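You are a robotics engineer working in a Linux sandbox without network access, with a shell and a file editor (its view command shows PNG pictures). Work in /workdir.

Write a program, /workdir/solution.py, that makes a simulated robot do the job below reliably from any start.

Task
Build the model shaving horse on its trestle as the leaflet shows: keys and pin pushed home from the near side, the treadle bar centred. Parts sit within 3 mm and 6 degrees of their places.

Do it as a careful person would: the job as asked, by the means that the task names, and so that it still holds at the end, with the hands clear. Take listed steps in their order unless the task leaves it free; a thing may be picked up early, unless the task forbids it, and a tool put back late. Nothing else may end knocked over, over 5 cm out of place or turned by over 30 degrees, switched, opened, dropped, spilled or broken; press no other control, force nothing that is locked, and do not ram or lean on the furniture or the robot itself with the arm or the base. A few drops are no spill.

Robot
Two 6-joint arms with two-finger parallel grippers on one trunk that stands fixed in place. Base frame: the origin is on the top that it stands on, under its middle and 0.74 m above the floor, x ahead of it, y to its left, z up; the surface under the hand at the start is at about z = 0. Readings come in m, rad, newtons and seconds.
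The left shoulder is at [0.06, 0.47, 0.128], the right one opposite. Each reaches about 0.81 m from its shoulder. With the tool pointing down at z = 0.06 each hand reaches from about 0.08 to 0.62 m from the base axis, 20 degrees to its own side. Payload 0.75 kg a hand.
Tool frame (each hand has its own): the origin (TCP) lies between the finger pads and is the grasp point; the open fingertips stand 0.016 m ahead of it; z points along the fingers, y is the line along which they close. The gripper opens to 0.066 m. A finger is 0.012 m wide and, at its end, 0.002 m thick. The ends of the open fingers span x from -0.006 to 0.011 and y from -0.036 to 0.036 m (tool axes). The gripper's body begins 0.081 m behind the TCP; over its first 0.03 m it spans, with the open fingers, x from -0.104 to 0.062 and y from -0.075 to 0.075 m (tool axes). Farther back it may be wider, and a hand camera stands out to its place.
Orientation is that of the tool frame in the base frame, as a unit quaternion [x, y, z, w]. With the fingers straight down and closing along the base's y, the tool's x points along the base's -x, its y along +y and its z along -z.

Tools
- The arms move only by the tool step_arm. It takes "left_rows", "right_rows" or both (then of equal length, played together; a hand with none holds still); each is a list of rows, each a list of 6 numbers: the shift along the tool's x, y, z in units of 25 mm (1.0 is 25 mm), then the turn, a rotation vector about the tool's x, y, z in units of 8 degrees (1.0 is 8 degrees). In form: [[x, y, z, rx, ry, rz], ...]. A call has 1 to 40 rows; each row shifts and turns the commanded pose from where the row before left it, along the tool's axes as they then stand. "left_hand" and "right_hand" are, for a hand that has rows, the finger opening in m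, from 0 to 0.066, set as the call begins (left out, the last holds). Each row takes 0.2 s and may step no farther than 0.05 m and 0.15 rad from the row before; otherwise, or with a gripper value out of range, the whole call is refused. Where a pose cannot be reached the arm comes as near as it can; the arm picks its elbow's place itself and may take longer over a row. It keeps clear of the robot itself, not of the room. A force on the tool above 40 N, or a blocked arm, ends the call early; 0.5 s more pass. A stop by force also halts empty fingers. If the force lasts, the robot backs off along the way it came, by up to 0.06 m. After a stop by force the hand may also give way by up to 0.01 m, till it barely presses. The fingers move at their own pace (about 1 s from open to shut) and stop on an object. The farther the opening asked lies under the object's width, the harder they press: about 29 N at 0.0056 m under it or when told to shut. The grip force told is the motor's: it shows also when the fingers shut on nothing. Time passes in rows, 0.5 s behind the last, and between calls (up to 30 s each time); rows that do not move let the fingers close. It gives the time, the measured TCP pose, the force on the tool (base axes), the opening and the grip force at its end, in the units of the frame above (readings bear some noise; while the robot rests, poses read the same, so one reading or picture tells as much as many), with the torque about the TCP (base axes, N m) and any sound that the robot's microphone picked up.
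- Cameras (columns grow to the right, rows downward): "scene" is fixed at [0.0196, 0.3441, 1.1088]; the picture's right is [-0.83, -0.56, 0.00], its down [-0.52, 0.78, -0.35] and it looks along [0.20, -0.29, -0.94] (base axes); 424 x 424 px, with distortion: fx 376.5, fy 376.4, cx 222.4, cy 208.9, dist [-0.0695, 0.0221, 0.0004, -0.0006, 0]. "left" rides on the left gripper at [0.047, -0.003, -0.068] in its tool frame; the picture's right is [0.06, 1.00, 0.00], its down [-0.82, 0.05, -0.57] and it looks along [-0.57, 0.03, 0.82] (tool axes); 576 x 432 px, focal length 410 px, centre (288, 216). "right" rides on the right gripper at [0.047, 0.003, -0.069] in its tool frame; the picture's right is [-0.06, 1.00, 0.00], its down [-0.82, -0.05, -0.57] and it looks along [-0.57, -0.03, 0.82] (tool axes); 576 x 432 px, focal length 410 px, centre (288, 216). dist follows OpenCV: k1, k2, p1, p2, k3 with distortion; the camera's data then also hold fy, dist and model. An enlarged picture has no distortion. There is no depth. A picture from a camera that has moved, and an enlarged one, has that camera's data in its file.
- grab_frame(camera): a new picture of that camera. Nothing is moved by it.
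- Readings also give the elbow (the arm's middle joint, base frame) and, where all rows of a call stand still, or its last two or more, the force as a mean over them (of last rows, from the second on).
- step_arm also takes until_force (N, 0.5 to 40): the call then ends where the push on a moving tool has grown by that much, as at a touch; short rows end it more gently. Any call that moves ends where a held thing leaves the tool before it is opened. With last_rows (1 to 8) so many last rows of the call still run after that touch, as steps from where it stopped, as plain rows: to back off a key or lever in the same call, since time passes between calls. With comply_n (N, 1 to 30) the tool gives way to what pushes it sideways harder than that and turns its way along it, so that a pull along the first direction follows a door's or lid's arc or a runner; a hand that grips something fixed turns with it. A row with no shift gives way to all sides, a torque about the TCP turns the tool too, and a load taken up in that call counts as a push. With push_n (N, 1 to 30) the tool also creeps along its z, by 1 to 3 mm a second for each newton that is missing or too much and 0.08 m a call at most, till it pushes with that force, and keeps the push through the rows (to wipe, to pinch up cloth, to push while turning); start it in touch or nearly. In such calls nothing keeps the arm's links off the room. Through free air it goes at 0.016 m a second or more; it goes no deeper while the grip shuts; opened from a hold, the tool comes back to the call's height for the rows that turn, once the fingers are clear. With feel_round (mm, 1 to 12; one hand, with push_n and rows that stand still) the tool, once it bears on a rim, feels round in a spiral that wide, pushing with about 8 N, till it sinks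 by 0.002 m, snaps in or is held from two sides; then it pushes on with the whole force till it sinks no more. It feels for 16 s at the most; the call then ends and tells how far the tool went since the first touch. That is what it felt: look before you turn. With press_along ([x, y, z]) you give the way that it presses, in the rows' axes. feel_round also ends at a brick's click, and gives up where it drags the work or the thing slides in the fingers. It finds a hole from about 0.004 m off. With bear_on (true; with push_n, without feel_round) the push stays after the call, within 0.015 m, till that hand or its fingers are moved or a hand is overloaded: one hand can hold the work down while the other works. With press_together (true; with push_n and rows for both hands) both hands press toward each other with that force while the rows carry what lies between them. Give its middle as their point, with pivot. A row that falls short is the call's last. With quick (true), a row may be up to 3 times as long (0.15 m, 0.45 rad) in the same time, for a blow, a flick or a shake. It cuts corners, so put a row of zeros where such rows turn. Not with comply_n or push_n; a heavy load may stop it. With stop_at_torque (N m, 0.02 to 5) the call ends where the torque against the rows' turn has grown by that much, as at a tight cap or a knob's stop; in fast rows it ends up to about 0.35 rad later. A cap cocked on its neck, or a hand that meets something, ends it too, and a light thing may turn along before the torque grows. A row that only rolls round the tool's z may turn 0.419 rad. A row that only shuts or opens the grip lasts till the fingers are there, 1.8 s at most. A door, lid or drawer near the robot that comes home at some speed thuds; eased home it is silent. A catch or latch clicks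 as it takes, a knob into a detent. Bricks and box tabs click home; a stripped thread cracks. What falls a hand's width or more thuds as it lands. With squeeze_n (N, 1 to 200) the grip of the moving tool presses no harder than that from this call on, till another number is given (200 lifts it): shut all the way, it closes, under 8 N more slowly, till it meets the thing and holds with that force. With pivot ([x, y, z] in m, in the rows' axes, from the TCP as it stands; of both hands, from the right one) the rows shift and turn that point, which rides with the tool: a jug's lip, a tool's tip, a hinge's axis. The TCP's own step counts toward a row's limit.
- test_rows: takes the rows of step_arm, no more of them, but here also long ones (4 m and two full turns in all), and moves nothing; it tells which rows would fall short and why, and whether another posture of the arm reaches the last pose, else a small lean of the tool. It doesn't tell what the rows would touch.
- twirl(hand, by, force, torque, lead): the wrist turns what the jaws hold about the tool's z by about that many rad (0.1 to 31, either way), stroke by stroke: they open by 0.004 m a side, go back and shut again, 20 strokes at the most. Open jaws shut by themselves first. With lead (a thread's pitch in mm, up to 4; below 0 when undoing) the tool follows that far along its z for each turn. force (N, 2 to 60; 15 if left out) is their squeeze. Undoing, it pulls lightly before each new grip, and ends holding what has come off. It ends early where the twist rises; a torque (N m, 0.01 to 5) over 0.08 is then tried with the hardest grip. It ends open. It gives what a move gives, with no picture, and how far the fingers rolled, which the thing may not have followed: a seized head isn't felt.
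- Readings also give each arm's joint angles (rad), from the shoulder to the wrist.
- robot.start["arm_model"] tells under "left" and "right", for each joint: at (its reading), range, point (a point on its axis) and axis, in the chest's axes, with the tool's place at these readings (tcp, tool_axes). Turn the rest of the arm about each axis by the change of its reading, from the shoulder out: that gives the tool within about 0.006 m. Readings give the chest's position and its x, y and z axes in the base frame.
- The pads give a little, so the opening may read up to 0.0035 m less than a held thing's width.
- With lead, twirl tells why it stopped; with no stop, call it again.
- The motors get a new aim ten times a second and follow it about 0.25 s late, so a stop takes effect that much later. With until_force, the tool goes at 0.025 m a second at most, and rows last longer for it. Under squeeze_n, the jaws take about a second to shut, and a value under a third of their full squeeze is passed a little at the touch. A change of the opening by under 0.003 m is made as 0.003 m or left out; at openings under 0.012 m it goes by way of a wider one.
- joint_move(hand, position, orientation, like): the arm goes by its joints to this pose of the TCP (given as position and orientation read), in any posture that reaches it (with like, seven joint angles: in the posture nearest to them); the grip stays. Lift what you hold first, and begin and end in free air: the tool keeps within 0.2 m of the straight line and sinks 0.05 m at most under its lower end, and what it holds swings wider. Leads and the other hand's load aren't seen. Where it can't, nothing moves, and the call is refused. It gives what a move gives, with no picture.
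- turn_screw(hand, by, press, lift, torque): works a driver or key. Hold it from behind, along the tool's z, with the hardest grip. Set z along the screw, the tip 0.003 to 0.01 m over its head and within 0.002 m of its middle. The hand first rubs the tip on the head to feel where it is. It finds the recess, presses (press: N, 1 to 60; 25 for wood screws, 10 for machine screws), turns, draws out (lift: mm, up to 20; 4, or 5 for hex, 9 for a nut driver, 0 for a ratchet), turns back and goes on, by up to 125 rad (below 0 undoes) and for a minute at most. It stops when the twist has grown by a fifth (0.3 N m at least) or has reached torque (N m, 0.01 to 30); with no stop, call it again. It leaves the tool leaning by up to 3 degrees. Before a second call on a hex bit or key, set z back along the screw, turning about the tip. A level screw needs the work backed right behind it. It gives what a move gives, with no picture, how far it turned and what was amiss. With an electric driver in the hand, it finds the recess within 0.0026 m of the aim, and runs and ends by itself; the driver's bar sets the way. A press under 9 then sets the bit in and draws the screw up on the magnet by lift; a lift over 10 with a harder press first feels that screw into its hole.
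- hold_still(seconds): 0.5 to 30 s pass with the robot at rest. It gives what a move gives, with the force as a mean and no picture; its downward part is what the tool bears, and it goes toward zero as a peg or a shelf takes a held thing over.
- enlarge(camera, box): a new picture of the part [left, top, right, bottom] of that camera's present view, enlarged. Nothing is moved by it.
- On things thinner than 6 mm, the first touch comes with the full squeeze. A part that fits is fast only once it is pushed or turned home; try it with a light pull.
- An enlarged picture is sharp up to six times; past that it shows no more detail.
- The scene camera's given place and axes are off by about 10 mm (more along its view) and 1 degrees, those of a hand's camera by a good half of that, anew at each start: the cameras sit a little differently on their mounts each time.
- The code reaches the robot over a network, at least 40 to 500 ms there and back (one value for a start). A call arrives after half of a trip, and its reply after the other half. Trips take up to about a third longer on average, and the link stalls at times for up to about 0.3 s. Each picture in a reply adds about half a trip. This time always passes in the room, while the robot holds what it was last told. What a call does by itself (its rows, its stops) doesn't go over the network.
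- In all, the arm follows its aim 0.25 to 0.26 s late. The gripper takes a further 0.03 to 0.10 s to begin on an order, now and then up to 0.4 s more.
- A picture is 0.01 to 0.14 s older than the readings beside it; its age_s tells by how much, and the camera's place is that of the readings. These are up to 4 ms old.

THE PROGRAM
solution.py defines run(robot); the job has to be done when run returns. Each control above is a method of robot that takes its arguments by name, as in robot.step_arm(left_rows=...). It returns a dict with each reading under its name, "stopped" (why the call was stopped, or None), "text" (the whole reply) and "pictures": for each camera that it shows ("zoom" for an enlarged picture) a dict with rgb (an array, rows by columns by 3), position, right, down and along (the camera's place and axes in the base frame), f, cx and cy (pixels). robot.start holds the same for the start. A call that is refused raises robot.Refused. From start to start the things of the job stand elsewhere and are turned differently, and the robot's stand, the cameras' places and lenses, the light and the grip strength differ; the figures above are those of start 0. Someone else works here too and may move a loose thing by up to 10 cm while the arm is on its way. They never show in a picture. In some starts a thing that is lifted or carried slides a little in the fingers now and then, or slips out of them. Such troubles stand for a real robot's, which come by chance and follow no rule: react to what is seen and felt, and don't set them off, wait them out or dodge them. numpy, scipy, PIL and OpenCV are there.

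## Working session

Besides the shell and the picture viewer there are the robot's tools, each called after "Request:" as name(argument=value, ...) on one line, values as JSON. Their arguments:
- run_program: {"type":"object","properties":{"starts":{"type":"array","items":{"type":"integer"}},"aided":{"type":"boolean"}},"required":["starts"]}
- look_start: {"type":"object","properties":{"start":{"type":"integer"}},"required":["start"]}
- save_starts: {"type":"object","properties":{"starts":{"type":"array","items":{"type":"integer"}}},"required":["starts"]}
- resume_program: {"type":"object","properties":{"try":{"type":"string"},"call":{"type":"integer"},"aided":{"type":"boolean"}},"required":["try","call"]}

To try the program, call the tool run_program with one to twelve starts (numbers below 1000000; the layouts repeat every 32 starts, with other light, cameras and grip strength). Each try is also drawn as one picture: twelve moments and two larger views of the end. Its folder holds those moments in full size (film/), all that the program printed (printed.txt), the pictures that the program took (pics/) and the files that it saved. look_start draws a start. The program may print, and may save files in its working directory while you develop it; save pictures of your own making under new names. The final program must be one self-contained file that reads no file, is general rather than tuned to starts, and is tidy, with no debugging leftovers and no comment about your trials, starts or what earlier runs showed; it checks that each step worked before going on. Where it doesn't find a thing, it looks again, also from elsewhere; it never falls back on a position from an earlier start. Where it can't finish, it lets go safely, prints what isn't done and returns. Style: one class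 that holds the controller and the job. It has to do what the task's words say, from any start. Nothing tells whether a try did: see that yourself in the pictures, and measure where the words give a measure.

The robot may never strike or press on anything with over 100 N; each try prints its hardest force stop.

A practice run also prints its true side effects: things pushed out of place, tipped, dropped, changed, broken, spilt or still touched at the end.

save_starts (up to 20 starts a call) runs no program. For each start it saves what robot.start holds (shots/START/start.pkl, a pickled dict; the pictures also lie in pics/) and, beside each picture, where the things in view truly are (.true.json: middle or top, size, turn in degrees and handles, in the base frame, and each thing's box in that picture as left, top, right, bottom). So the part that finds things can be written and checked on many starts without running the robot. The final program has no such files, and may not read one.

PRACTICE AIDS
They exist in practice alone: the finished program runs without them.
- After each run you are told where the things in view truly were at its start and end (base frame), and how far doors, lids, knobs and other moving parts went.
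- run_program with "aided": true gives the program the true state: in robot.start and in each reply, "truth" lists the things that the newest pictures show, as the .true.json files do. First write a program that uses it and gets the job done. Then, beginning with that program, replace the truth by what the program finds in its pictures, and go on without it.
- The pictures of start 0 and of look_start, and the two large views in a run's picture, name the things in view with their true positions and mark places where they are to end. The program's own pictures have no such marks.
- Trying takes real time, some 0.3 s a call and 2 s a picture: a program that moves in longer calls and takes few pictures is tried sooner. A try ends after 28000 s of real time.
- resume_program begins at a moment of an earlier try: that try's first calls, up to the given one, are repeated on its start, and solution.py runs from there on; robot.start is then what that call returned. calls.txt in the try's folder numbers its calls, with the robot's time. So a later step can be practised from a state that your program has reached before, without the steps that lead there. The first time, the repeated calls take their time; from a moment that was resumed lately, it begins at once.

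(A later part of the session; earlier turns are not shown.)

```bash
cd /workdir && cat src/g_survey.py
```

```text
    # ------------------------------------------------------------ getting to know the arms and the room

    def find_mount(self, arm, views):
        """Measure where a camera sits from the open fingers: they stay put in its pictures, and never show the table."""
        view = changed(views[0], tone=np.mean([each.tone for each in views], 0), frame=arm.mount, blockers=[], balls=None)
        model, gains = fingers(WIDE_OPEN), 0.5 - np.max([stuff_shares(each, arm.table)['table'] for each in views], 0)
        shift = breed(lambda shift: gains[sketch(view, model, pose(shift)) > 0].sum(),
                      self.random.normal(0, 7 * MM, (200, 3)), [3 * MM] * 3, self.random)
        hand = body(model, np.eye(4), changed(lens_freedom(view, 5 * MM, 0.6 * DEG), amounts=np.r_[shift / (5 * MM), 0, 0, 0]))
        arm.mount = inverse(best_fit([view], [hand]).frames[0]) @ arm.mount

    def sight_trestle(self, view, frame, count):
        """Measure where a view's camera is with regard to the trestle, which is near a pose; tells how well."""
        loose = lens_freedom(view, 10 * MM, 2.5 * DEG)
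        result = best_fit([view], [body(TRESTLE.model, frame, loose)], count=count)
        seen = inverse(result.frames[0]) @ view.frame
        covariance = loose.basis @ inverse(result.information) @ loose.basis.T + np.diag([0.7 * MM] * 3 + [0.2 * DEG] * 3) ** 2
        return Record(view=view, camera=seen, hits=result.hits.sum(), share=result.shares[0],
                      weights=np.linalg.cholesky(inverse(covariance)).T)

    def calibrate(self, sightings):
        """Fit both arms' small errors, and the trestle's place, to where the cameras were seen to be."""
        spreads = np.repeat([3 * MM, 1.5 * DEG, 1.5 * DEG, 1.5 * DEG, 3 * MM, 2 * DEG], 3)
        start = self.trestle.frame

        def misses(values):
            self.trestle.frame = nudged(start, np.array([*values[:2] * 0.05, 0, 0, 0, values[2] * 0.2]))
            parts = [values]
            for arm, errors in zip(self.arms, values[3:].reshape(2, -1) * spreads):
                arm.chain = changed(arm.drawn, base=nudged(arm.drawn.base, errors[:6]), offsets=errors[6:12],
                                    flange=nudged(at(x=3.3), errors[12:]))
                own = [each for each in sightings if each.view.arm is arm]
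                if own:
                    cameras = tool_at(arm.chain, np.array([each.view.joints for each in own])) @ arm.mount
                    twists = twist_between(cameras, self.trestle.frame @ np.array([each.camera for each in own]))
                    parts += [each.weights @ twist for each, twist in zip(own, twists)]
            return np.concatenate(parts)

        return misses(least_squares(misses, np.zeros(39), loss='soft_l1', f_scale=2, max_nfev=30).x)[39:]

    def find_walls(self, views):
        """Take the walls to stand where the table is last seen."""
        for view in views:
            ground = ground_points(view)
            on_table = ~grown(stuff_shares(view, view.arm.table)['table'] < 0.8, 4)
            ground = ground[grown(on_table, 4) & (length(ground - view.frame[:3, 3], axis=2) < 0.65)]
            if len(ground) > 1000:
                self.walls = np.maximum(self.walls, np.percentile(ground[:, :2], 99.9, axis=0))

    def solids(self, without=()):
        """The models and poses of the things that stand about or are held."""
        loads = [(arm.load, self.tool(arm) @ arm.grip) for arm in self.arms if arm.load]
        return ([(thing.kind.model, thing.frame) for thing in self.standing(without)]
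                + [(thing.kind.model, frame) for thing, frame in loads if not any(thing is each for each in without)])

    def resting_poses(self, kind, point):
        """The ways in which a thing can rest at a point, on the table or on a holder that stands there."""
        height = 0.0
        for holder in self.standing():
            if kind.name in holder.kind.holds and np.all(np.abs(place(inverse(holder.frame), point)[:2])
                                                    < holder.kind.model.corners.max(0)[:2] + 10 * MM):
                height = holder.kind.floor
        return [shifted(rest, np.r_[point[:2], height]) for rest in kind.rests]

    def clearest(self, thing, views, frame, count):
        """The numbers of the views that show most of a thing at a pose."""
        others = self.solids([thing])
        sizes = [len(visible_edges(view, thing.kind.model, frame, others).points) for view in views]
        return [k for k in np.argsort(sizes)[::-1][:count] if sizes[k] >= 0.4 * max(sizes)]

    def identify(self, thing, views, frame):
        """Fit a thing, and the poses of it that look alike, to some views."""
        model, others = thing.kind.model, self.solids([thing])
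        best = None
        for tilt, count in ((2 * DEG, 1), (15 * DEG, 3)):
            for start in look_alikes(thing.kind, frame):
                views = [changed(view, freedoms=[lens_freedom(view, 1 * MM, 0.15 * DEG)]) for view in views]
                loose = resting_freedom(model, start, 3 * MM, 4 * DEG, 1 * MM + 0.5 * tilt * model.radius, tilt)
                result = best_fit(views, [body(model, start, loose)], others, count=count)
                if best is None or result.merit > best.merit * (1 + tilt):
                    best = result
            if best.shares[0] > 0.62 or not thing.kind.grips:
                break
        return best

    def signs(self, views, thing, without=()):
        """The evidence for a thing in views, where nothing else that is known, but for some things, is in the way."""
        limits = np.array([NEAR_RIGHT_CORNER, self.walls + (9 if thing.kind is LEAFLET else -2 * MM)])
        return [evidence(view, thing.kind.model, self.solids([thing, *without]), limits) for view in views]

    def find_leaflet(self, views):
        frame = cover_colour(views, self.signs(views, self.things[1]), LEAFLET.model, self.random)
        frame = frame if frame[0, 1] > 0 else frame @ HALF_TURN
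        loose = resting_freedom(LEAFLET.model, frame, 6 * MM, 1.5 * DEG)
        self.things[1].frame = best_fit(views, [body(LEAFLET.model, frame, loose)], self.solids()).frames[0]

    def learn_arms(self, views, close_views):
        """Calibrate both arms against the trestle, which is known only roughly; tells whether that worked."""
        ways = look_alikes(TRESTLE, self.trestle.frame)
        trials = [[self.sight_trestle(view, frame, 5) for view in close_views] for frame in ways]
        best = np.argmax([sum(each.hits * each.share ** 2 for each in trial) for trial in trials])
        self.trestle.frame, sightings = ways[best], trials[best]
        for count in (3, 1, 0):
            sightings = [each for each in sightings if each.share > 0.7 and each.hits > 150]
            while sightings:
                misses = length(self.calibrate(sightings).reshape(-1, 6), axis=1)
                if misses.max() < 5:
                    break
                del sightings[misses.argmax()]
            if count:
                sightings = [self.sight_trestle(self.placed(view), self.trestle.frame, count) for view in views + close_views]
        return all(sum(each.view.arm is arm for each in sightings) >= 4 for arm in self.arms)

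    def find(self, thing, views, lenient=False):
        """Search views for a thing whose place is not known; tells whether it was found.

        Slender things are borne out less well than bulky ones, and places that have proved wrong count for less.
        """
        kind, guesses = thing.kind, []
        signs = self.signs(views, thing)
        if kind is LEVER:
            guesses += [(1.0, holder.frame @ at(x, 0, 8)) for holder in self.standing() if holder.kind is BLOCK for x in (-60, 60)]
        for view, sign in zip(views, signs):
            for point in patches_of(view, sign, kind) if view.frame[2, 2] < -0.85 else ():
                guesses += [best_outline(view, sign, kind.model, frame, kind.model.radius)
                            for frame in self.resting_poses(kind, point)]
        best, tried = 0.2 if lenient or kind.name in SLENDER else 0.42, []
        for score, frame in sorted(guesses, key=lambda guess: -guess[0]):
            if score < 0.1 or len(tried) == 5 or any(gap_between(frame, other)[0] < 5 * MM for other in tried):
                continue
            if box_distances(self.fixtures(), place(frame, kind.model.middle)) < 0:
                continue
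            tried.append(frame)
            chosen = self.clearest(thing, views, frame, 3)
            result = self.identify(thing, [views[k] for k in chosen], frame)
            merit = result.shares[0] * (score + agreement([(views[k], signs[k]) for k in chosen], kind.model, result.frames[0])) / 2
            merit *= 0.7 ** sum(gap_between(result.frames[0], wrong)[0] < 25 * MM for wrong in thing.not_at)
            if merit > best:
                best, thing.frame = merit, result.frames[0]
        return thing.frame is not None

    def survey(self, arm, places):
        """Views straight down on some places of the table."""
        return [self.look(arm) for x, y in places if self.watch(arm, np.array([x, y, 0]), 80 * DEG, 0.42)]

    def tour(self, scatter=0.0):
        """Views of the whole table."""
        views = []
        for arm in self.arms:
            places = np.multiply(SURVEY_PLACES, [1, -arm.side]) + self.random.normal(0, scatter, (len(SURVEY_PLACES), 2))
            views += self.survey(arm, places)
            self.park(arm)
        return views

    def explore(self):
        """Get to know the cameras, the arms, the room and the kit; tells whether the trestle was found."""
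        for arm in self.arms:
            self.park(arm)
        for attempt in range(3):
            views = self.tour(0.03 * attempt)
            for arm in self.arms:
                own = [view for view in views if view.arm is arm]
                arm.table = table_colour(own)
                self.find_mount(arm, own)
            views = [self.placed(view) for view in views]
            self.trestle.frame = cover_colour(views, self.signs(views, self.trestle), TRESTLE.model, self.random)
            close_views = []
            for arm in self.arms:
                for dip, distance, swing, roll, aside in TRESTLE_VIEWS:
                    point = place(self.trestle.frame, TRESTLE.model.middle) - arm.side * aside * Y
                    if self.watch(arm, point, dip * DEG, distance, [swing * DEG], roll * DEG):
                        close_views.append(self.look(arm))
                self.park(arm)
            if self.learn_arms(views, close_views):
                views = [self.placed(view) for view in views + close_views]
                self.find_walls(views)
                self.find_leaflet(views)
                self.find_kit(views)
                return True
        return False

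    def find_kit(self, views):
        """Find the parts and their holders in views, and in some more if any are missed."""
        if not all([self.find(thing, views) for thing in self.things[2:]]):
            views = views + self.tour(0.05)
            for thing in self.things[2:]:
                if thing.frame is None:
                    self.find(thing, views)
        self.unexplored = []

    def find_trestle(self):
        """Measure anew where the trestle stands, with all that is on it; tells whether it was recognised."""
        before, riders = self.trestle.frame, [thing for thing in self.things if thing.state in ('built', 'started')]
        views = []
        for arm in self.arms:
            self.park(self.other(arm))
            if not arm.load and self.watch(arm, place(before, TRESTLE.model.middle), 60 * DEG, 0.42):
                views.append(self.look(arm))
        for attempt in range(2 * bool(views)):
            start = cover_colour(views, self.signs(views, self.trestle, riders), TRESTLE.model, self.random) if attempt else before
            start = start if start[:3, 0] @ before[:3, 0] > 0 else start @ HALF_TURN
            loose = resting_freedom(TRESTLE.model, start, 10 * MM, 3 * DEG)
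            bodies = [body(thing.kind.model, start @ inverse(before) @ thing.frame, loose) for thing in self.built]
            result = best_fit([self.unsure(view, 0.6) for view in views], bodies, self.solids(riders), count=5)
            if result.share > 0.58:
                for thing in riders:
                    thing.frame = result.frames[0] @ inverse(before) @ thing.frame
                return True
        return False

    def nearest_arm(self, point):
        return self.arms[int(point[1] < 0)]

    def search(self, thing):
        """Look for a thing round where it was, and then all over the table; tells whether it was found."""
        last, thing.frame, thing.state = thing.frame, None, 'loose'
        if last is not None:
            arm = self.nearest_arm(last[:3, 3])
            self.park(self.other(arm))
            if self.find(thing, self.survey(arm, last[:2, 3] + [[0, 0.04], [0, -0.04]])):
                return True
            self.park(arm)
        return self.find(thing, self.tour(0.03)) or self.find(thing, self.tour(0.06), True)

    def locate_alikes(self, thing, view, frame):
        """The fits of a part near a pose, and near one that looks alike, to a view; the better one first."""
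        return sorted((self.locate(thing, view, each) for each in look_alikes(thing.kind, frame)), key=lambda each: -each.merit)

    def inspect(self, thing):
        """Measure a loose part from close by and see which way round it is; tells whether it is still there."""
        kind = thing.kind
        middle = place(thing.frame, kind.model.middle)
        arm = self.nearest_arm(middle)
        self.park(self.other(arm))
        if not self.watch(arm, middle, 65 * DEG, 0.2 + kind.model.radius, subject=thing):
            return True
        view = self.look(arm, middle, 1.3 * kind.model.radius + 20 * MM)
        results = self.locate_alikes(thing, view, thing.frame)
        if results[0].share < 0.65 and len(kind.rests) > 1:
            sign = self.signs([view], thing)[0]
            others = [self.locate_alikes(thing, view, best_outline(view, sign, kind.model, rest, 8 * MM)[1])
                      for rest in self.resting_poses(kind, middle)]
            results = max([results, *others], key=lambda each: each[0].there * each[0].merit * (1 + 0.15 * (each is results)))
        if not results[0].there:
            thing.not_at.append(thing.frame)
            return False
        thing.frame = results[0].frames[0]
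        if kind.mark and (kind is not KEY or results[1].merit > 0.7 * results[0].merit):
            self.read_mark(arm, thing)
        return True

    def read_mark(self, arm, thing):
        """See which way round a part is: a key by its taper, a tenon by the side on which its hole is countersunk."""
        kind, mark = thing.kind, at(*thing.kind.mark[0])
        point, axis = (thing.frame @ mark)[:3, 3], thing.frame[:3, :3] @ kind.mark[1]
        swing = np.arctan2(axis[1], axis[0]) - self.heading(arm, point)
        if not self.watch(arm, point, (30 if abs(axis[2]) < 0.7 else 70) * DEG, 0.19, [swing, swing + np.pi], subject=thing):
            return
        view, frames = self.look(arm, point, 30 * MM), look_alikes(kind, thing.frame)
        results = [best_fit([view], [body(kind.model, frame, freedom(point, 3 * MM, 1.5 * DEG))], self.solids([thing]))
                   for frame in frames]
        best = np.argmax([result.merit for result in results])
        if kind is not KEY:
            facing = int(place(inverse(frames[0]), view.frame[:3, 3])[1] > 0)
            face = results[best].frames[0] @ mark @ at(y=-7 if best == facing else 7)
            best = facing if mouth_excess(view, face) > 1.7 * MM else 1 - facing
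        thing.frame = frames[best]
```

```bash
cd /workdir && cat src/h_plan.py src/i_measure.py
```

```text
    # ------------------------------------------------------------ choosing grips

    @staticmethod
    def ease(arm, tools, fitting=False):
        """The postures for stacks of tool poses, and for each stack a cost.

        That is endless out of reach, and high near joint limits and where the arm has had trouble before.
        """
        postures = joints_for(arm.chain, tools)
        room = np.minimum(joint_room(postures), 5 * (np.nan_to_num(wrist_radius(postures)) - 0.11)).min(0)
        smooth = np.abs(postures - postures[0]).max((0, -1)) < 0.9
        stretch = np.maximum(0.95 - postures[..., 2].min(0), 0)
        costs = 0.045 / (np.abs(room) + 0.005) + 1.2 * (1 + tools[0, ..., 2, 2]) + (12 if fitting else 3) * stretch ** 2
        for trouble in arm.troubles:
            costs += 1.5 * np.exp(-np.sum((postures[0] - trouble) ** 2, -1) / 0.3 ** 2)
        return postures, np.where((room > 0.012) & smooth, costs, np.inf)

    def grip_costs(self, arm, thing, grips, frames, lead, fitting=False):
        """For each pose of a part and each grip, the cost of taking or leaving it there and carrying it by a lead."""
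        tools, boxes = frames[:, None] @ grips.tools, self.obstacles([thing], fitting)
        table, chosen = np.full(tools.shape[:2], np.inf), tools[..., 2, 2] < 0.3
        chosen[chosen] = np.all(box_distances(boxes, place(tools[chosen], HAND_BALLS[[0, 6, 8, 10], :3])) > 0.018, -1)
        tools, widths = tools[chosen], np.broadcast_to(grips.widths, chosen.shape)[chosen]
        postures, costs = self.ease(arm, np.stack([tools, tools @ thing.kind.retreat, shifted(tools, lead), shifted(tools, lead / 2)]), fitting)
        for width, (stage, shut) in itertools.product(np.unique(widths), ((0, False), (1, False), (0, True), (2, True), (3, True))):
            balls = np.r_[HAND_BALLS, finger_balls(width if shut else opening_for(width))]
            which = np.isfinite(costs) & (widths == width)
            rooms = free_room(arm.chain, postures[stage][which], balls, boxes)
            body_room, finger_room = rooms[:, :BODY_BALLS].min(1), rooms[:, BODY_BALLS:].min(1)
            room = np.minimum(body_room + 1.5 * MM * (min(thing.failures, 4) - 1), finger_room)
            costs[which] += (np.where(room > 0.5 * MM, 0.8 * MM / (np.abs(room) + 0.5 * MM), np.inf)
                             + np.maximum(8 * MM - body_room, 0) / (1.8 * MM))
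        table[chosen] = costs + np.maximum(3 * MM - place(tools, FINGER_TIP * Z[None])[:, 0, 2], 0) / (2.5 * MM)
        return table

    def way_out(self, step, side):
        return -side * self.parts[step.on].frame[:3, :3] @ step.way

    def homes(self, step):
        """The poses in which a step's part is in its place."""
        return self.parts[step.on].frame @ step.seat @ step.kind.same

    def stroke(self, arm, thing, step, side, start, end, taking=0.0, grips=None):
        """A move of a part from one depth, or from outside, to another; with each grip's cost and best home pose."""
        grips, out = grips or grips_on(thing.kind.name), self.way_out(step, side)
        frames = shifted(self.homes(step), out * end)
        lead = out * (step.gate + STANDOFF - end) + HEADROOM if start is None else out * (start - end)
        costs = self.grip_costs(arm, thing, grips, frames, lead, True) + grips.costs + taking
        if start is None and step.level:
            mouths = pose(place(frames, thing.kind.tip[None]) + out * (step.watched - step.gate))
            mouths = (inverse(frames[:, None] @ grips.tools @ arm.mount) @ mouths)[..., :3, 3]
            costs += 2 * (np.abs(mouths[..., 1]) > 0.46 * mouths[..., 2])
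        return Record(arm=arm, step=step, side=side, end=end, table=costs, costs=costs.min(0), homes=costs.argmin(0))

    def first_strokes(self, thing, step):
        """The strokes that bring a part from outside either home, or to a pause from which it can be got home."""
        strokes = []
        for side in (1, -1) if step.kind is BAR else (1,):
            strokes += [self.stroke(arm, thing, step, side, None, 0.0) for arm in self.arms]
            for end in step.ends[1:] if step.kind is KEY else step.ends[1:][-1:]:
                rest = 220 * end if step.kind is KEY else min(
                    self.stroke(arm, thing, step, side, step.ends[1], 0.0).costs.min() for arm in self.arms)
                strokes += [self.stroke(arm, thing, step, side, None, end, rest + 1) for arm in self.arms]
        return strokes

    def plan_onward(self, thing, step):
        """The plan to take a part that is partway in as far as one grip can."""
        strokes, grips, frames = [], grips_on(thing.kind.name), thing.frame @ inverse(step.kind.same[thing.stroke.home]) @ step.kind.same
        taking = {arm.name: self.grip_costs(arm, thing, grips, frames, np.zeros(3)) / 2 for arm in self.arms}
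        for end in step.ends[(step.ends < thing.depth - 4 * MM) | (step.ends == 0)]:
            strokes += [self.stroke(arm, thing, step, thing.stroke.side, thing.depth, end, taking[arm.name]) for arm in self.arms]
            if min(each.costs.min() for each in strokes) < 5:
                break
        stroke = min(strokes, key=lambda each: each.costs.min() + 100 * each.end)
        best = self.cheapest(stroke.costs, thing)
        thing.frame, thing.stroke = frames[stroke.homes[best]], changed(stroke, home=stroke.homes[best])
        return Record(cost=stroke.costs[best], arm=stroke.arm, grip=some_grips(grips, [best]), stroke=thing.stroke)

    def cheapest(self, costs, thing):
        """The number of a low cost, chosen the more at random the more often the part has given trouble."""
        return np.argmin(costs + thing.failures * self.random.uniform(0, 0.5, len(costs)))

    def free_spots(self, thing, height=0.0, rests=None):
        """Some poses in which a part could be let go at a height over the table, with room all round."""
        kind, balls, count = thing.kind, thing.kind.balls, 12000
        rests = rests or [frame @ turn for rest in kind.rests for frame in look_alikes(kind, rest) for turn in kind.same]
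        x, y, yaw = self.random.uniform((0.06, -0.5, -np.pi), (0.58, 0.5, np.pi), (count, 3)).T
        frames = pose(np.c_[x, y, np.full(count, height)], spin(Z, yaw)) @ self.random.choice(rests, count)
        room = box_distances(self.obstacles([thing])[1:], place(frames, balls[:, :3])) - balls[:, 3]
        return frames[room.min(1) > 12 * MM]

    def best_spot(self, thing, spots, legs):
        """The spot that is cheapest for all the legs, each an arm and its grips: the cost, the pose and the first grip."""
        legs = [(arm, some_grips(grips, np.argsort(grips.costs)[:min(60, np.isfinite(grips.costs).sum())])) for arm, grips in legs]
        rough = np.zeros(len(spots))
        for arm, grips in legs:
            tools = spots[:, None] @ grips.tools
            costs = np.full(tools.shape[:2], np.inf)
            level = (tools[..., 2, 2] < -0.3) & (place(tools, finger_balls(0.02)[:6, :3])[..., 2].min(-1) > -3 * MM)
            costs[level] = self.ease(arm, tools[level][None])[1]
            rough = rough + (costs + grips.costs).min(1, initial=np.inf)
            spots, rough = spots[np.isfinite(rough)], rough[np.isfinite(rough)]
        if not len(spots):
            return np.inf, None, None
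        spots = spots[np.argsort(rough + self.random.uniform(0, 0.8, len(rough)))[:150]]
        tables = [self.grip_costs(arm, thing, grips, spots, LIFT) + grips.costs for arm, grips in legs]
        totals = sum(table.min(1) for table in tables)
        best = totals.argmin()
        return totals[best], spots[best], some_grips(legs[0][1], [tables[0][best].argmin()])

    def finishing_legs(self, thing, strokes):
        """Each arm with its grips, costed by the cheapest of its strokes."""
        grips = grips_on(thing.kind.name)
        return [(arm, changed(grips, costs=np.min([each.costs for each in strokes if each.arm is arm], 0))) for arm in self.arms]

    def plan(self, thing, strokes):
        """The arm and grip to take a loose part with, and its stroke if it need not be laid down and taken anew."""
        grips = grips_on(thing.kind.name)
        taking = {arm.name: self.grip_costs(arm, thing, grips, thing.frame[None], LIFT)[0] for arm in self.arms}
        stroke = min(strokes, key=lambda each: (taking[each.arm.name] + each.costs).min())
        costs = taking[stroke.arm.name] + stroke.costs
        best = self.cheapest(costs, thing)
        plans = [Record(cost=costs[best], arm=stroke.arm, grip=some_grips(grips, [best]), stroke=changed(stroke, home=stroke.homes[best]))]
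        if plans[0].cost > 8:
            spots = self.free_spots(thing)
            for arm, leg in itertools.product(self.arms, self.finishing_legs(thing, strokes)):
                cost, _, grip = self.best_spot(thing, spots, [(arm, changed(grips, costs=taking[arm.name] + grips.costs)), leg])
                plans.append(Record(cost=cost + 2, arm=arm, grip=grip, stroke=None))
        for askew, arm in itertools.product((False, True), self.arms):
            if min(each.cost for each in plans) > 22:
                grips = grips_on(thing.kind.name, askew)
                costs = self.grip_costs(arm, thing, grips, thing.frame[None], LIFT)[0] + grips.costs
                best = self.cheapest(costs, thing)
                plans.append(Record(cost=costs[best] + 16, arm=arm, grip=some_grips(grips, [best]), stroke=None))
        return min(plans, key=lambda each: each.cost)

    def plan_drag(self, thing):
        """The cost, arm, pose of the tool in the part's frame and shift with which to draw a flat part to where it is easily taken."""
        model, balls, grips, count = thing.kind.model, thing.kind.balls, grips_on(thing.kind.name), 2500
        middle, floor = place(thing.frame, model.middle), place(thing.frame, model.corners)[:, 2].min()

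        def tops(spots, margin):
            ring = spin(Z, np.arange(0, 360, 45) * DEG) @ X * margin
            return np.min([thickness(model, thing.frame, middle + Z, spots + aside) for aside in ring], 0)

        points = middle * [1, 1, 0] + self.random.uniform(-0.7, 0.7, (20 * count, 3)) * [model.radius, model.radius, 0]
        points = self.random.choice(points[tops(points, 2.5 * MM) > 5 * MM], count)
        rims = sum(tops(points, margin * MM) < 5 * MM for margin in (5, 8, 11))
        heading, pitch, twist = self.random.uniform((0, 0, 0), (360, 48, 360), (count, 3)).T * DEG
        axes = hand_axes(heading, pitch) @ spin(Z, twist)
        toes = FINGER_TIP * axes[:, :, 2] - 5 * MM * np.clip(axes[:, 2:, 0] / 0.15, -1, 1) * axes[:, :, 0]
        tools = pose(points + np.outer(tops(points, 2.5 * MM) + floor, Z) - toes, axes)
        costs = 30 * length((points - middle)[:, :2], axis=1) + rims * (1 + 2 * np.abs(axes[:, 2, 0]))
        presses = grip_set(inverse(thing.frame) @ tools, np.zeros(count), costs)
        shifts = np.concatenate([spin(Z, np.arange(0, 360, 20) * DEG) @ X * far for far in (0.05, 0.09, 0.14)])
        swept = place(thing.frame, balls[:, :3]) + np.linspace(0, 1, 7)[:, None, None, None] * shifts[:, None]
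        room = (box_distances(self.obstacles([thing])[1:], swept) - balls[:, 3]).min(2)
        shifts = shifts[room.min(0) > np.minimum(room[0], 10 * MM) - 1 * MM]
        frames, plans = shifted(thing.frame, np.r_[np.zeros((1, 3)), shifts]), []
        taking = np.min([self.grip_costs(arm, thing, grips, frames, LIFT) + grips.costs for arm in self.arms], (0, 2))
        for arm in self.arms:
            costs = self.grip_costs(arm, thing, presses, frames, LIFT)
            costs = costs + costs[0] + presses.costs + taking[:, None]
            costs[0] = np.inf
            end, best = np.unravel_index(self.cheapest(costs.ravel(), thing), costs.shape)
            plans.append(Record(cost=costs[end, best], arm=arm, tool=presses.tools[best], shift=(frames[end] - frames[0])[:3, 3]))
        return min(plans, key=lambda each: each.cost)

    # ------------------------------------------------------------ measuring hands, parts and the model against each other

    @staticmethod
    def unsure(view, scale=1.0):
        """A view whose camera may be off by as much as its arm may."""
        return changed(view, freedoms=[freedom(view.tool[:3, 3], 3 * MM * view.doubt * scale, 1 * DEG * view.doubt * scale)])

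    @staticmethod
    def adopt(view):
        """Fix an arm by how far its camera was found to be off."""
        view.arm.fix, view.arm.doubt = moved(view.fix, *view.freedoms), TRACKED

    def grip_freedom(self, arm, slide, tilt):
        """How a held part may be off: slid and turned between the pads, and tilted against them."""
        tool = self.tool(arm)
        return freedom(tool[:3, 3], MM * np.array([2 * slide, 0.6 * tilt, 2 * slide]), DEG * np.array([tilt, 2.5 * slide, tilt]),
                       tool[:3, :3])

    def locate(self, thing, view, frame):
        """Fit a resting part near a pose to a view; the result also holds the fitted view, and tells if the part is there."""
        model, view = thing.kind.model, self.unsure(view)
        level = min(np.abs(frame[2, :3] - rest[2, :3]).max() for rest in thing.kind.rests) < 0.06 or len(thing.kind.same) > 2
        rest = resting_freedom(model, frame, 3 * MM, 3 * DEG, 0.5 * MM, (0.5 if level else 3) * DEG)
        result = best_fit([view], [body(model, frame, rest)], self.solids([thing]))
        fitted = changed(view, frame=moved(view.frame, *view.freedoms))
        colour = agreement([(fitted, self.signs([fitted], thing)[0])], model, result.frames[0])
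        return changed(result, view=view, colour=colour, there=result.share > 0.4 and colour > 0.25 - 6 * max(result.share - 0.6, 0))

    def fit_grip(self, arm, view):
        """How a part lies in a hand by that hand's own view, and by which share it is matched better than it was."""
        others, best = self.solids([arm.load]), None
        down = view.tool[:3, :3] @ (-view.tool[2, :3] * (X + Z))

        def held(slide, tilt, sunk=0):
            return [body(arm.load.kind.model, shifted(view.tool @ arm.grip, sunk * MM * down), self.grip_freedom(arm, slide, tilt))]

        for slide, count, sunk in ((1, 2, 0), (4, 6, 0), (3, 4, 15), (3, 4, 30)):
            result = best_fit([view], held(slide, 0.8, sunk), others, count=count)
            if best is None or (result.merit > 1.05 * best.merit and (not sunk or result.share > best.share + sunk / 200)):
                best = result
            if best.share >= arm.grip_share:
                break
        arm.grip_share = min(0.9 * best.share, 0.7)
        return inverse(view.tool) @ best.frames[0], best.share - fit([view], held(0.05, 0.05), others, spread=0.9).share

    def assembly(self, scale, pushed):
        """Bodies for the trestle, which may have moved or been pushed across, and the built parts, each with its play."""
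        frame = self.trestle.frame
        shift = [scale * MM, (4 if pushed else scale) * MM, 0]
        slide = freedom(place(frame, TRESTLE.model.middle), shift, Z * 0.3 * DEG * scale, frame[:3, :3])
        bodies = {0: body(TRESTLE.model, frame, slide)}
        for number, step in enumerate(LEAFLET_STEPS, 1):
            if self.in_place(number):
                part, parent = self.parts[number], bodies[step.on]
                frame = parent.frame @ step.seat @ step.kind.same[part.stroke.home]
                last = parent.frame @ inverse(self.parts[step.on].frame) @ part.frame
                play = freedom((frame @ step.pivot)[:3, 3], step.play[:3], step.play[3:], parent.frame[:3, :3])
                play.amounts = np.clip(np.linalg.pinv(play.basis) @ twist_between(frame @ step.pivot, last @ step.pivot), -3, 3)
                bodies[number] = body(step.kind.model, frame, *parent.freedoms, play)
        return list(bodies.values())

    @staticmethod
    def fit_cameras(views, bodies, others):
        """Fit the cameras of views, one after the other, to what is built; gives the views that recognise it."""
        known = []
        for view in views:
            if best_fit([*known, view], bodies, others, freedoms_of([view, *bodies])).hits[-1].sum() > 25:
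                known.append(view)
        return known

    def fit_load(self, arm, views, bodies):
        """Fit the part that an arm holds, as it lay in the hand or as it may have slipped, along with all else.

        The result also tells the least share of the part that any view bears out.
        """
        thing, own, results = arm.load, views[0], []
        slipped, gain = self.fit_grip(arm, own)
        views = [changed(view, creep=view.blockers[HANDS.index(arm.name)][1] @ inverse(own.tool)) for view in views]
        free, others = freedoms_of([*views, *bodies]), self.solids([*self.built, thing])
        start = np.concatenate([each.amounts for each in free])
        for scale, count in ((0.6 if thing.depth > thing.stroke.step.gate - 10 * MM else 0.3, 4), (2, 8)):
            for grip in [arm.grip, slipped][:1 + (gain > 0.1)]:
                slip = self.grip_freedom(arm, scale, scale)
                load = body(thing.kind.model, own.tool @ grip, *own.freedoms, slip, held=True)
                set_amounts(free, start)
                best_fit(views, [*bodies, load], others, load.freedoms, count)
                result = fit(views, [*bodies, load], others, [*free, slip])
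                results.append(changed(result, least=np.min((result.hits[:, -1] + 8) / (result.totals[:, -1] + 8)),
                                       merit=result.merit * (1 - 0.02 * scale)))
            best = max(results, key=lambda result: result.merit)
            if best.least > 0.58:
                break
        set_amounts(free, best.amounts)
        return best

    def measure(self, thing, views):
        """Fit the arms, what is built and a part that is held or in its hole to views; tells whether all was recognised.

        If the part is held, the first view is from the hand that holds it.
        """
        arm, step, held = views[0].arm, thing.stroke.step, int(thing.state == 'held')
        pushed = held and step.level and thing.depth < step.gate + 2 * HOVER and views[1].doubt == TRACKED
        bodies, others = self.assembly(max(view.doubt for view in views), pushed), self.solids(self.built)
        views = [self.unsure(view) for view in views]
        views = views[:held] + self.fit_cameras(views[held:], bodies, others)
        if len(views) == held:
            return False
        result = self.fit_load(arm, views, bodies) if held else fit(views, bodies, others)
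        if result.share < (0.52 if held else 0.4) or (held and (result.least < 0.3 or result.shares[-1] < 0.4)):
            return False
        for view in views:
            self.adopt(view)
        for each, frame in zip(self.built, result.frames):
            each.frame = frame
        if held:
            arm.grip = inverse(moved(views[0].tool, *views[0].freedoms)) @ result.frames[-1]
            thing.frame = self.tool(arm) @ arm.grip
            return True
        return self.find_depth(thing, [changed(view, frame=moved(view.frame, *view.freedoms)) for view in views])

    def find_depth(self, thing, views):
        """Slide a part along its hole, to where views show it; tells whether they do."""
        step, model, others, results = thing.stroke.step, thing.kind.model, self.solids([thing]), []
        play, hole = np.maximum(2 * step.play, np.r_[step.way ** 2 * 5 * MM, 0, 0, 0]), place(self.on_way(thing.stroke, 0), model.middle)
        if sum(len(visible_edges(view, model, thing.frame, others).points) for view in views) < 25:
            return False
        for depth in [thing.depth, *np.arange(0, step.borne + 10 * MM, 14 * MM)]:
            loose = freedom(hole, play[:3], play[3:], self.parts[step.on].frame[:3, :3])
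            views = [changed(view, freedoms=[lens_freedom(view, 0.2 * MM, 0.05 * DEG)]) for view in views]
            results.append(best_fit(views, [body(model, self.on_way(thing.stroke, depth, 0.0), loose)], others, count=2))
            results[-1].depth = self.depth_of(thing.stroke, results[-1].frames[0])
        best = max(results, key=lambda each: each.merit - min(abs(each.depth - thing.depth) / (4 * MM), 3) - 9 * (each.depth < -6 * MM))
        if best.share < 0.45 or best.hits.sum() < 10:
            return False
        thing.frame, thing.depth = best.frames[0], best.depth
        return True

    def both_views(self, arm, focus):
        """The view from the hand at work, and a close one from the hand that looks on."""
        return [self.look(arm), self.look(self.other(arm), focus, WINDOW)]

    def measure_load(self, arm, post, twice):
        """Measure a held part, if wished or needed from both stands of the arm that looks on; tells whether all was recognised."""
        onlooker, arm.doubt = self.other(arm), max(arm.doubt, 0.7 * twice)
        views = self.both_views(arm, post.focus)
        if not twice and self.measure(arm.load, views):
            return True
        post.stands.reverse()
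        if self.travel(onlooker, post.stands[0]):
            views.append(self.look(onlooker, post.focus, WINDOW))
        return any(self.measure(arm.load, chosen) for chosen in (views, views[::2], views[:2]) if len(chosen) > 1)

    def examine(self, thing):
        """Measure a part in its hole from where it is seen well; tells whether it is there."""
        middle, out = place(thing.frame, thing.kind.model.middle), self.way_out(thing.stroke.step, 1)
        middle = middle + out * max(0.0, 20 * MM * (thing.kind is PIN))
        first = self.arms[(int(middle[1] < 0) + thing.failures) % 2]
        for arm, swings in ((first, (1.0, -1.0)), (self.other(first), (1.0, -1.0)), (first, (0.0,))):
            if arm is not first:
                self.find_trestle()
            self.park(self.other(arm))
            side = yaw_of(self.trestle.frame) + np.pi / 2 - self.heading(arm, middle)
            if (self.watch(arm, middle, (20 if thing.kind is BAR else 75 if thing.kind is KEY else 50) * DEG, 0.24, np.add(swings, side), subject=thing)
                    and self.measure(thing, [self.look(arm, middle, thing.kind.model.radius + 35 * MM)])):
                return True
        return False

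    def insight(self, view, thing, frame, focus):
        """How much a view tells of a part at a pose with regard to what is built, as information on a twist at the focus."""
        scene = [(thing.kind.model, frame), *[(each.kind.model, each.frame) for each in self.built]]
        others, sums = self.solids([thing, *self.built]), np.zeros((2, 6, 6)) + np.eye(6) / (5 * MM) ** 2
        for k, (model, frame) in enumerate(scene):
            edges = visible_edges(view, model, frame, [*scene[:k], *scene[k + 1:], *others], 12)
            rows = np.einsum('ni,nij->nj', edges.across, pixel_rates(view, edges.points, freedom(focus, 1, 20)))
            sums[min(k, 1)] += rows.T @ (rows * (edges.weight * edges.say)[:, None]) / 2
        sight = focus - view.frame[:3, 3]
        bias = block_diag(np.outer(sight, sight) * 0.015 ** 2, -skew(unit(sight)) @ skew(unit(sight)) * (0.35 * MM) ** 2)
        return inverse(inverse(sums).sum(0) + bias + np.eye(6) * (0.1 * MM) ** 2)

    def look_on(self, worker, thing, focus, poses):
        """Choose two stands from which the free arm's camera best shows a held part meet its place, and go to one.

        They keep clear of the part's poses. Gives the point watched and the stands, or None.
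        """
        arm, tools = self.other(worker), poses @ inverse(worker.grip)
        postures = np.r_[joints_for(worker.chain, np.r_[tools, tools[-1:] @ thing.kind.retreat]), worker.joints[None]]
        centres, radii = self.balls(worker, postures[np.isfinite(postures).all(1)])
        grid = np.array(list(itertools.product(np.arange(0, 360, 15) * DEG, np.array([3, 12, 24, 38, 55]) * DEG,
                                               (0.17, 0.23, 0.31, 0.42), np.arange(-150, 181, 30) * DEG)))
        numbers, cameras, stands = self.viewpoints(arm, focus, grid, (centres.reshape(-1, 3), np.tile(radii, len(centres))), GLANCES)
        costs = (2 * grid[numbers, 2] + 0.02 / joint_room(stands) - 2 * np.sum(cameras[:, :3, 2] * unit(focus - cameras[:, :3, 3]), 1)
                 + thing.failures * self.random.uniform(0, 0.3, len(numbers)))
        order = np.argsort(costs)
        order = order[np.unique(numbers[order] // 48, return_index=True)[1]]
        lens, gains = lens_of(self.robot.start['pictures'][arm.name]), np.zeros((2, len(order), 6, 6))
        for (stage, frame), (slot, k) in itertools.product(enumerate(poses[1:]), enumerate(order)):
            view = Record(frame=cameras[k], balls=arm_balls(worker.chain, postures[1 + stage], HAND_BALLS),
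                          blockers=[(fingers(worker.gap, 7), tools[1 + stage]), (fingers(WIDE_OPEN), cameras[k] @ inverse(arm.mount))], **lens)
            view.focal = grid[numbers[k], 2] * lens['centre'][1] / WINDOW
            view.centre = 2 * view.centre - project(view, focus)[0]
            gains[stage, slot] = self.insight(view, thing, frame, focus)
        costs, stands = costs[order], stands[order]
        both = gains[:, :, None] + gains[:, None] + np.eye(6) / (3 * MM) ** 2
        costs = (np.tensordot([0.7, 0.3], np.log(np.trace(inverse(both), axis1=-2, axis2=-1)), 1) + (costs + costs[:, None]) / 2
                 + 0.03 * np.abs(stands - stands[:, None]).sum(2))
        for _ in range(4 * bool(len(order))):
            first, second = np.unravel_index(costs.argmin(), costs.shape)
            if self.travel(arm, stands[first], WIDE_OPEN):
                return Record(focus=focus, stands=list(stands[[first, second]]))
            costs[first] = costs[:, first] = np.inf
        return None
```

```bash
cd /workdir && cat dev/ed.py && awk 'length>120 {printf "%s:%d:%d\n", substr(FILENAME,5,6), FNR, length}' src/*.py | tr '\n' ' '
```

```text
import os
def _p(path): return '/workdir/'+path if '/' in path or '.' in path else f'/workdir/src/{path}.py'
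def sub(path,old,new):
    path=_p(path); s=open(path).read(); assert s.count(old)==1,(path,old[:50],s.count(old)); open(path,'w').write(s.replace(old,new))
def between(path,a,b,new):
    path=_p(path); s=open(path).read(); i=s.index(a); j=s.index(b,i) if b else len(s); open(path,'w').write(s[:i]+new+s[j:])
a_geom:238:121 b_mode:25:126 b_mode:35:133 b_mode:43:135 b_mode:98:128 b_mode:111:122 b_mode:127:132 b_mode:132:128 b_mode:135:129 b_mode:138:125 c_visi:85:137 c_visi:87:139 c_visi:160:124 c_visi:168:135 c_visi:174:121 c_visi:178:122 c_visi:203:122 c_visi:209:122 c_visi:214:122 c_visi:219:133 c_visi:224:132 c_visi:237:128 c_visi:70:123 d_arm.:106:122 d_arm.:209:127 d_arm.:216:124 f_clas:58:128 f_clas:66:123 f_clas:87:134 f_clas:113:122 f_clas:146:123 f_clas:226:122 f_clas:233:123 f_clas:239:134 f_clas:261:137 f_clas:271:122 f_clas:284:128 g_surv:5:121 g_surv:6:122 g_surv:10:127 g_surv:18:127 g_surv:112:126 g_surv:123:131 g_surv:137:132 g_surv:151:121 g_surv:201:131 g_surv:228:128 g_surv:244:126 g_surv:258:125 h_plan:25:144 h_plan:26:132 h_plan:69:137 h_plan:72:130 h_plan:87:121 h_plan:94:123 h_plan:95:131 h_plan:115:129 h_plan:124:139 h_plan:128:128 h_plan:139:135 h_plan:167:130 i_meas:2:122 i_meas:7:125 i_meas:17:129 i_meas:21:126 i_meas:23:125 i_meas:28:133 i_meas:36:132 i_meas:40:123 i_meas:48:122 i_meas:59:128 i_meas:98:121 i_meas:125:137 i_meas:131:121 i_meas:133:136 i_meas:144:131 i_meas:164:152 i_meas:170:125 i_meas:178:121 i_meas:191:133 i_meas:192:134 i_meas:199:143 i_meas:205:128 j_work:8:127 j_work:32:128 j_work:35:128 j_work:36:130 j_work:93:124 j_work:101:127 j_work:129:124 j_work:132:134 j_work:135:123 j_work:149:122 j_work:159:125 j_work:187:134 j_work:218:121 j_work:221:129 j_work:226:122 j_work:255:128 j_work:272:129 j_work:279:131 
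```

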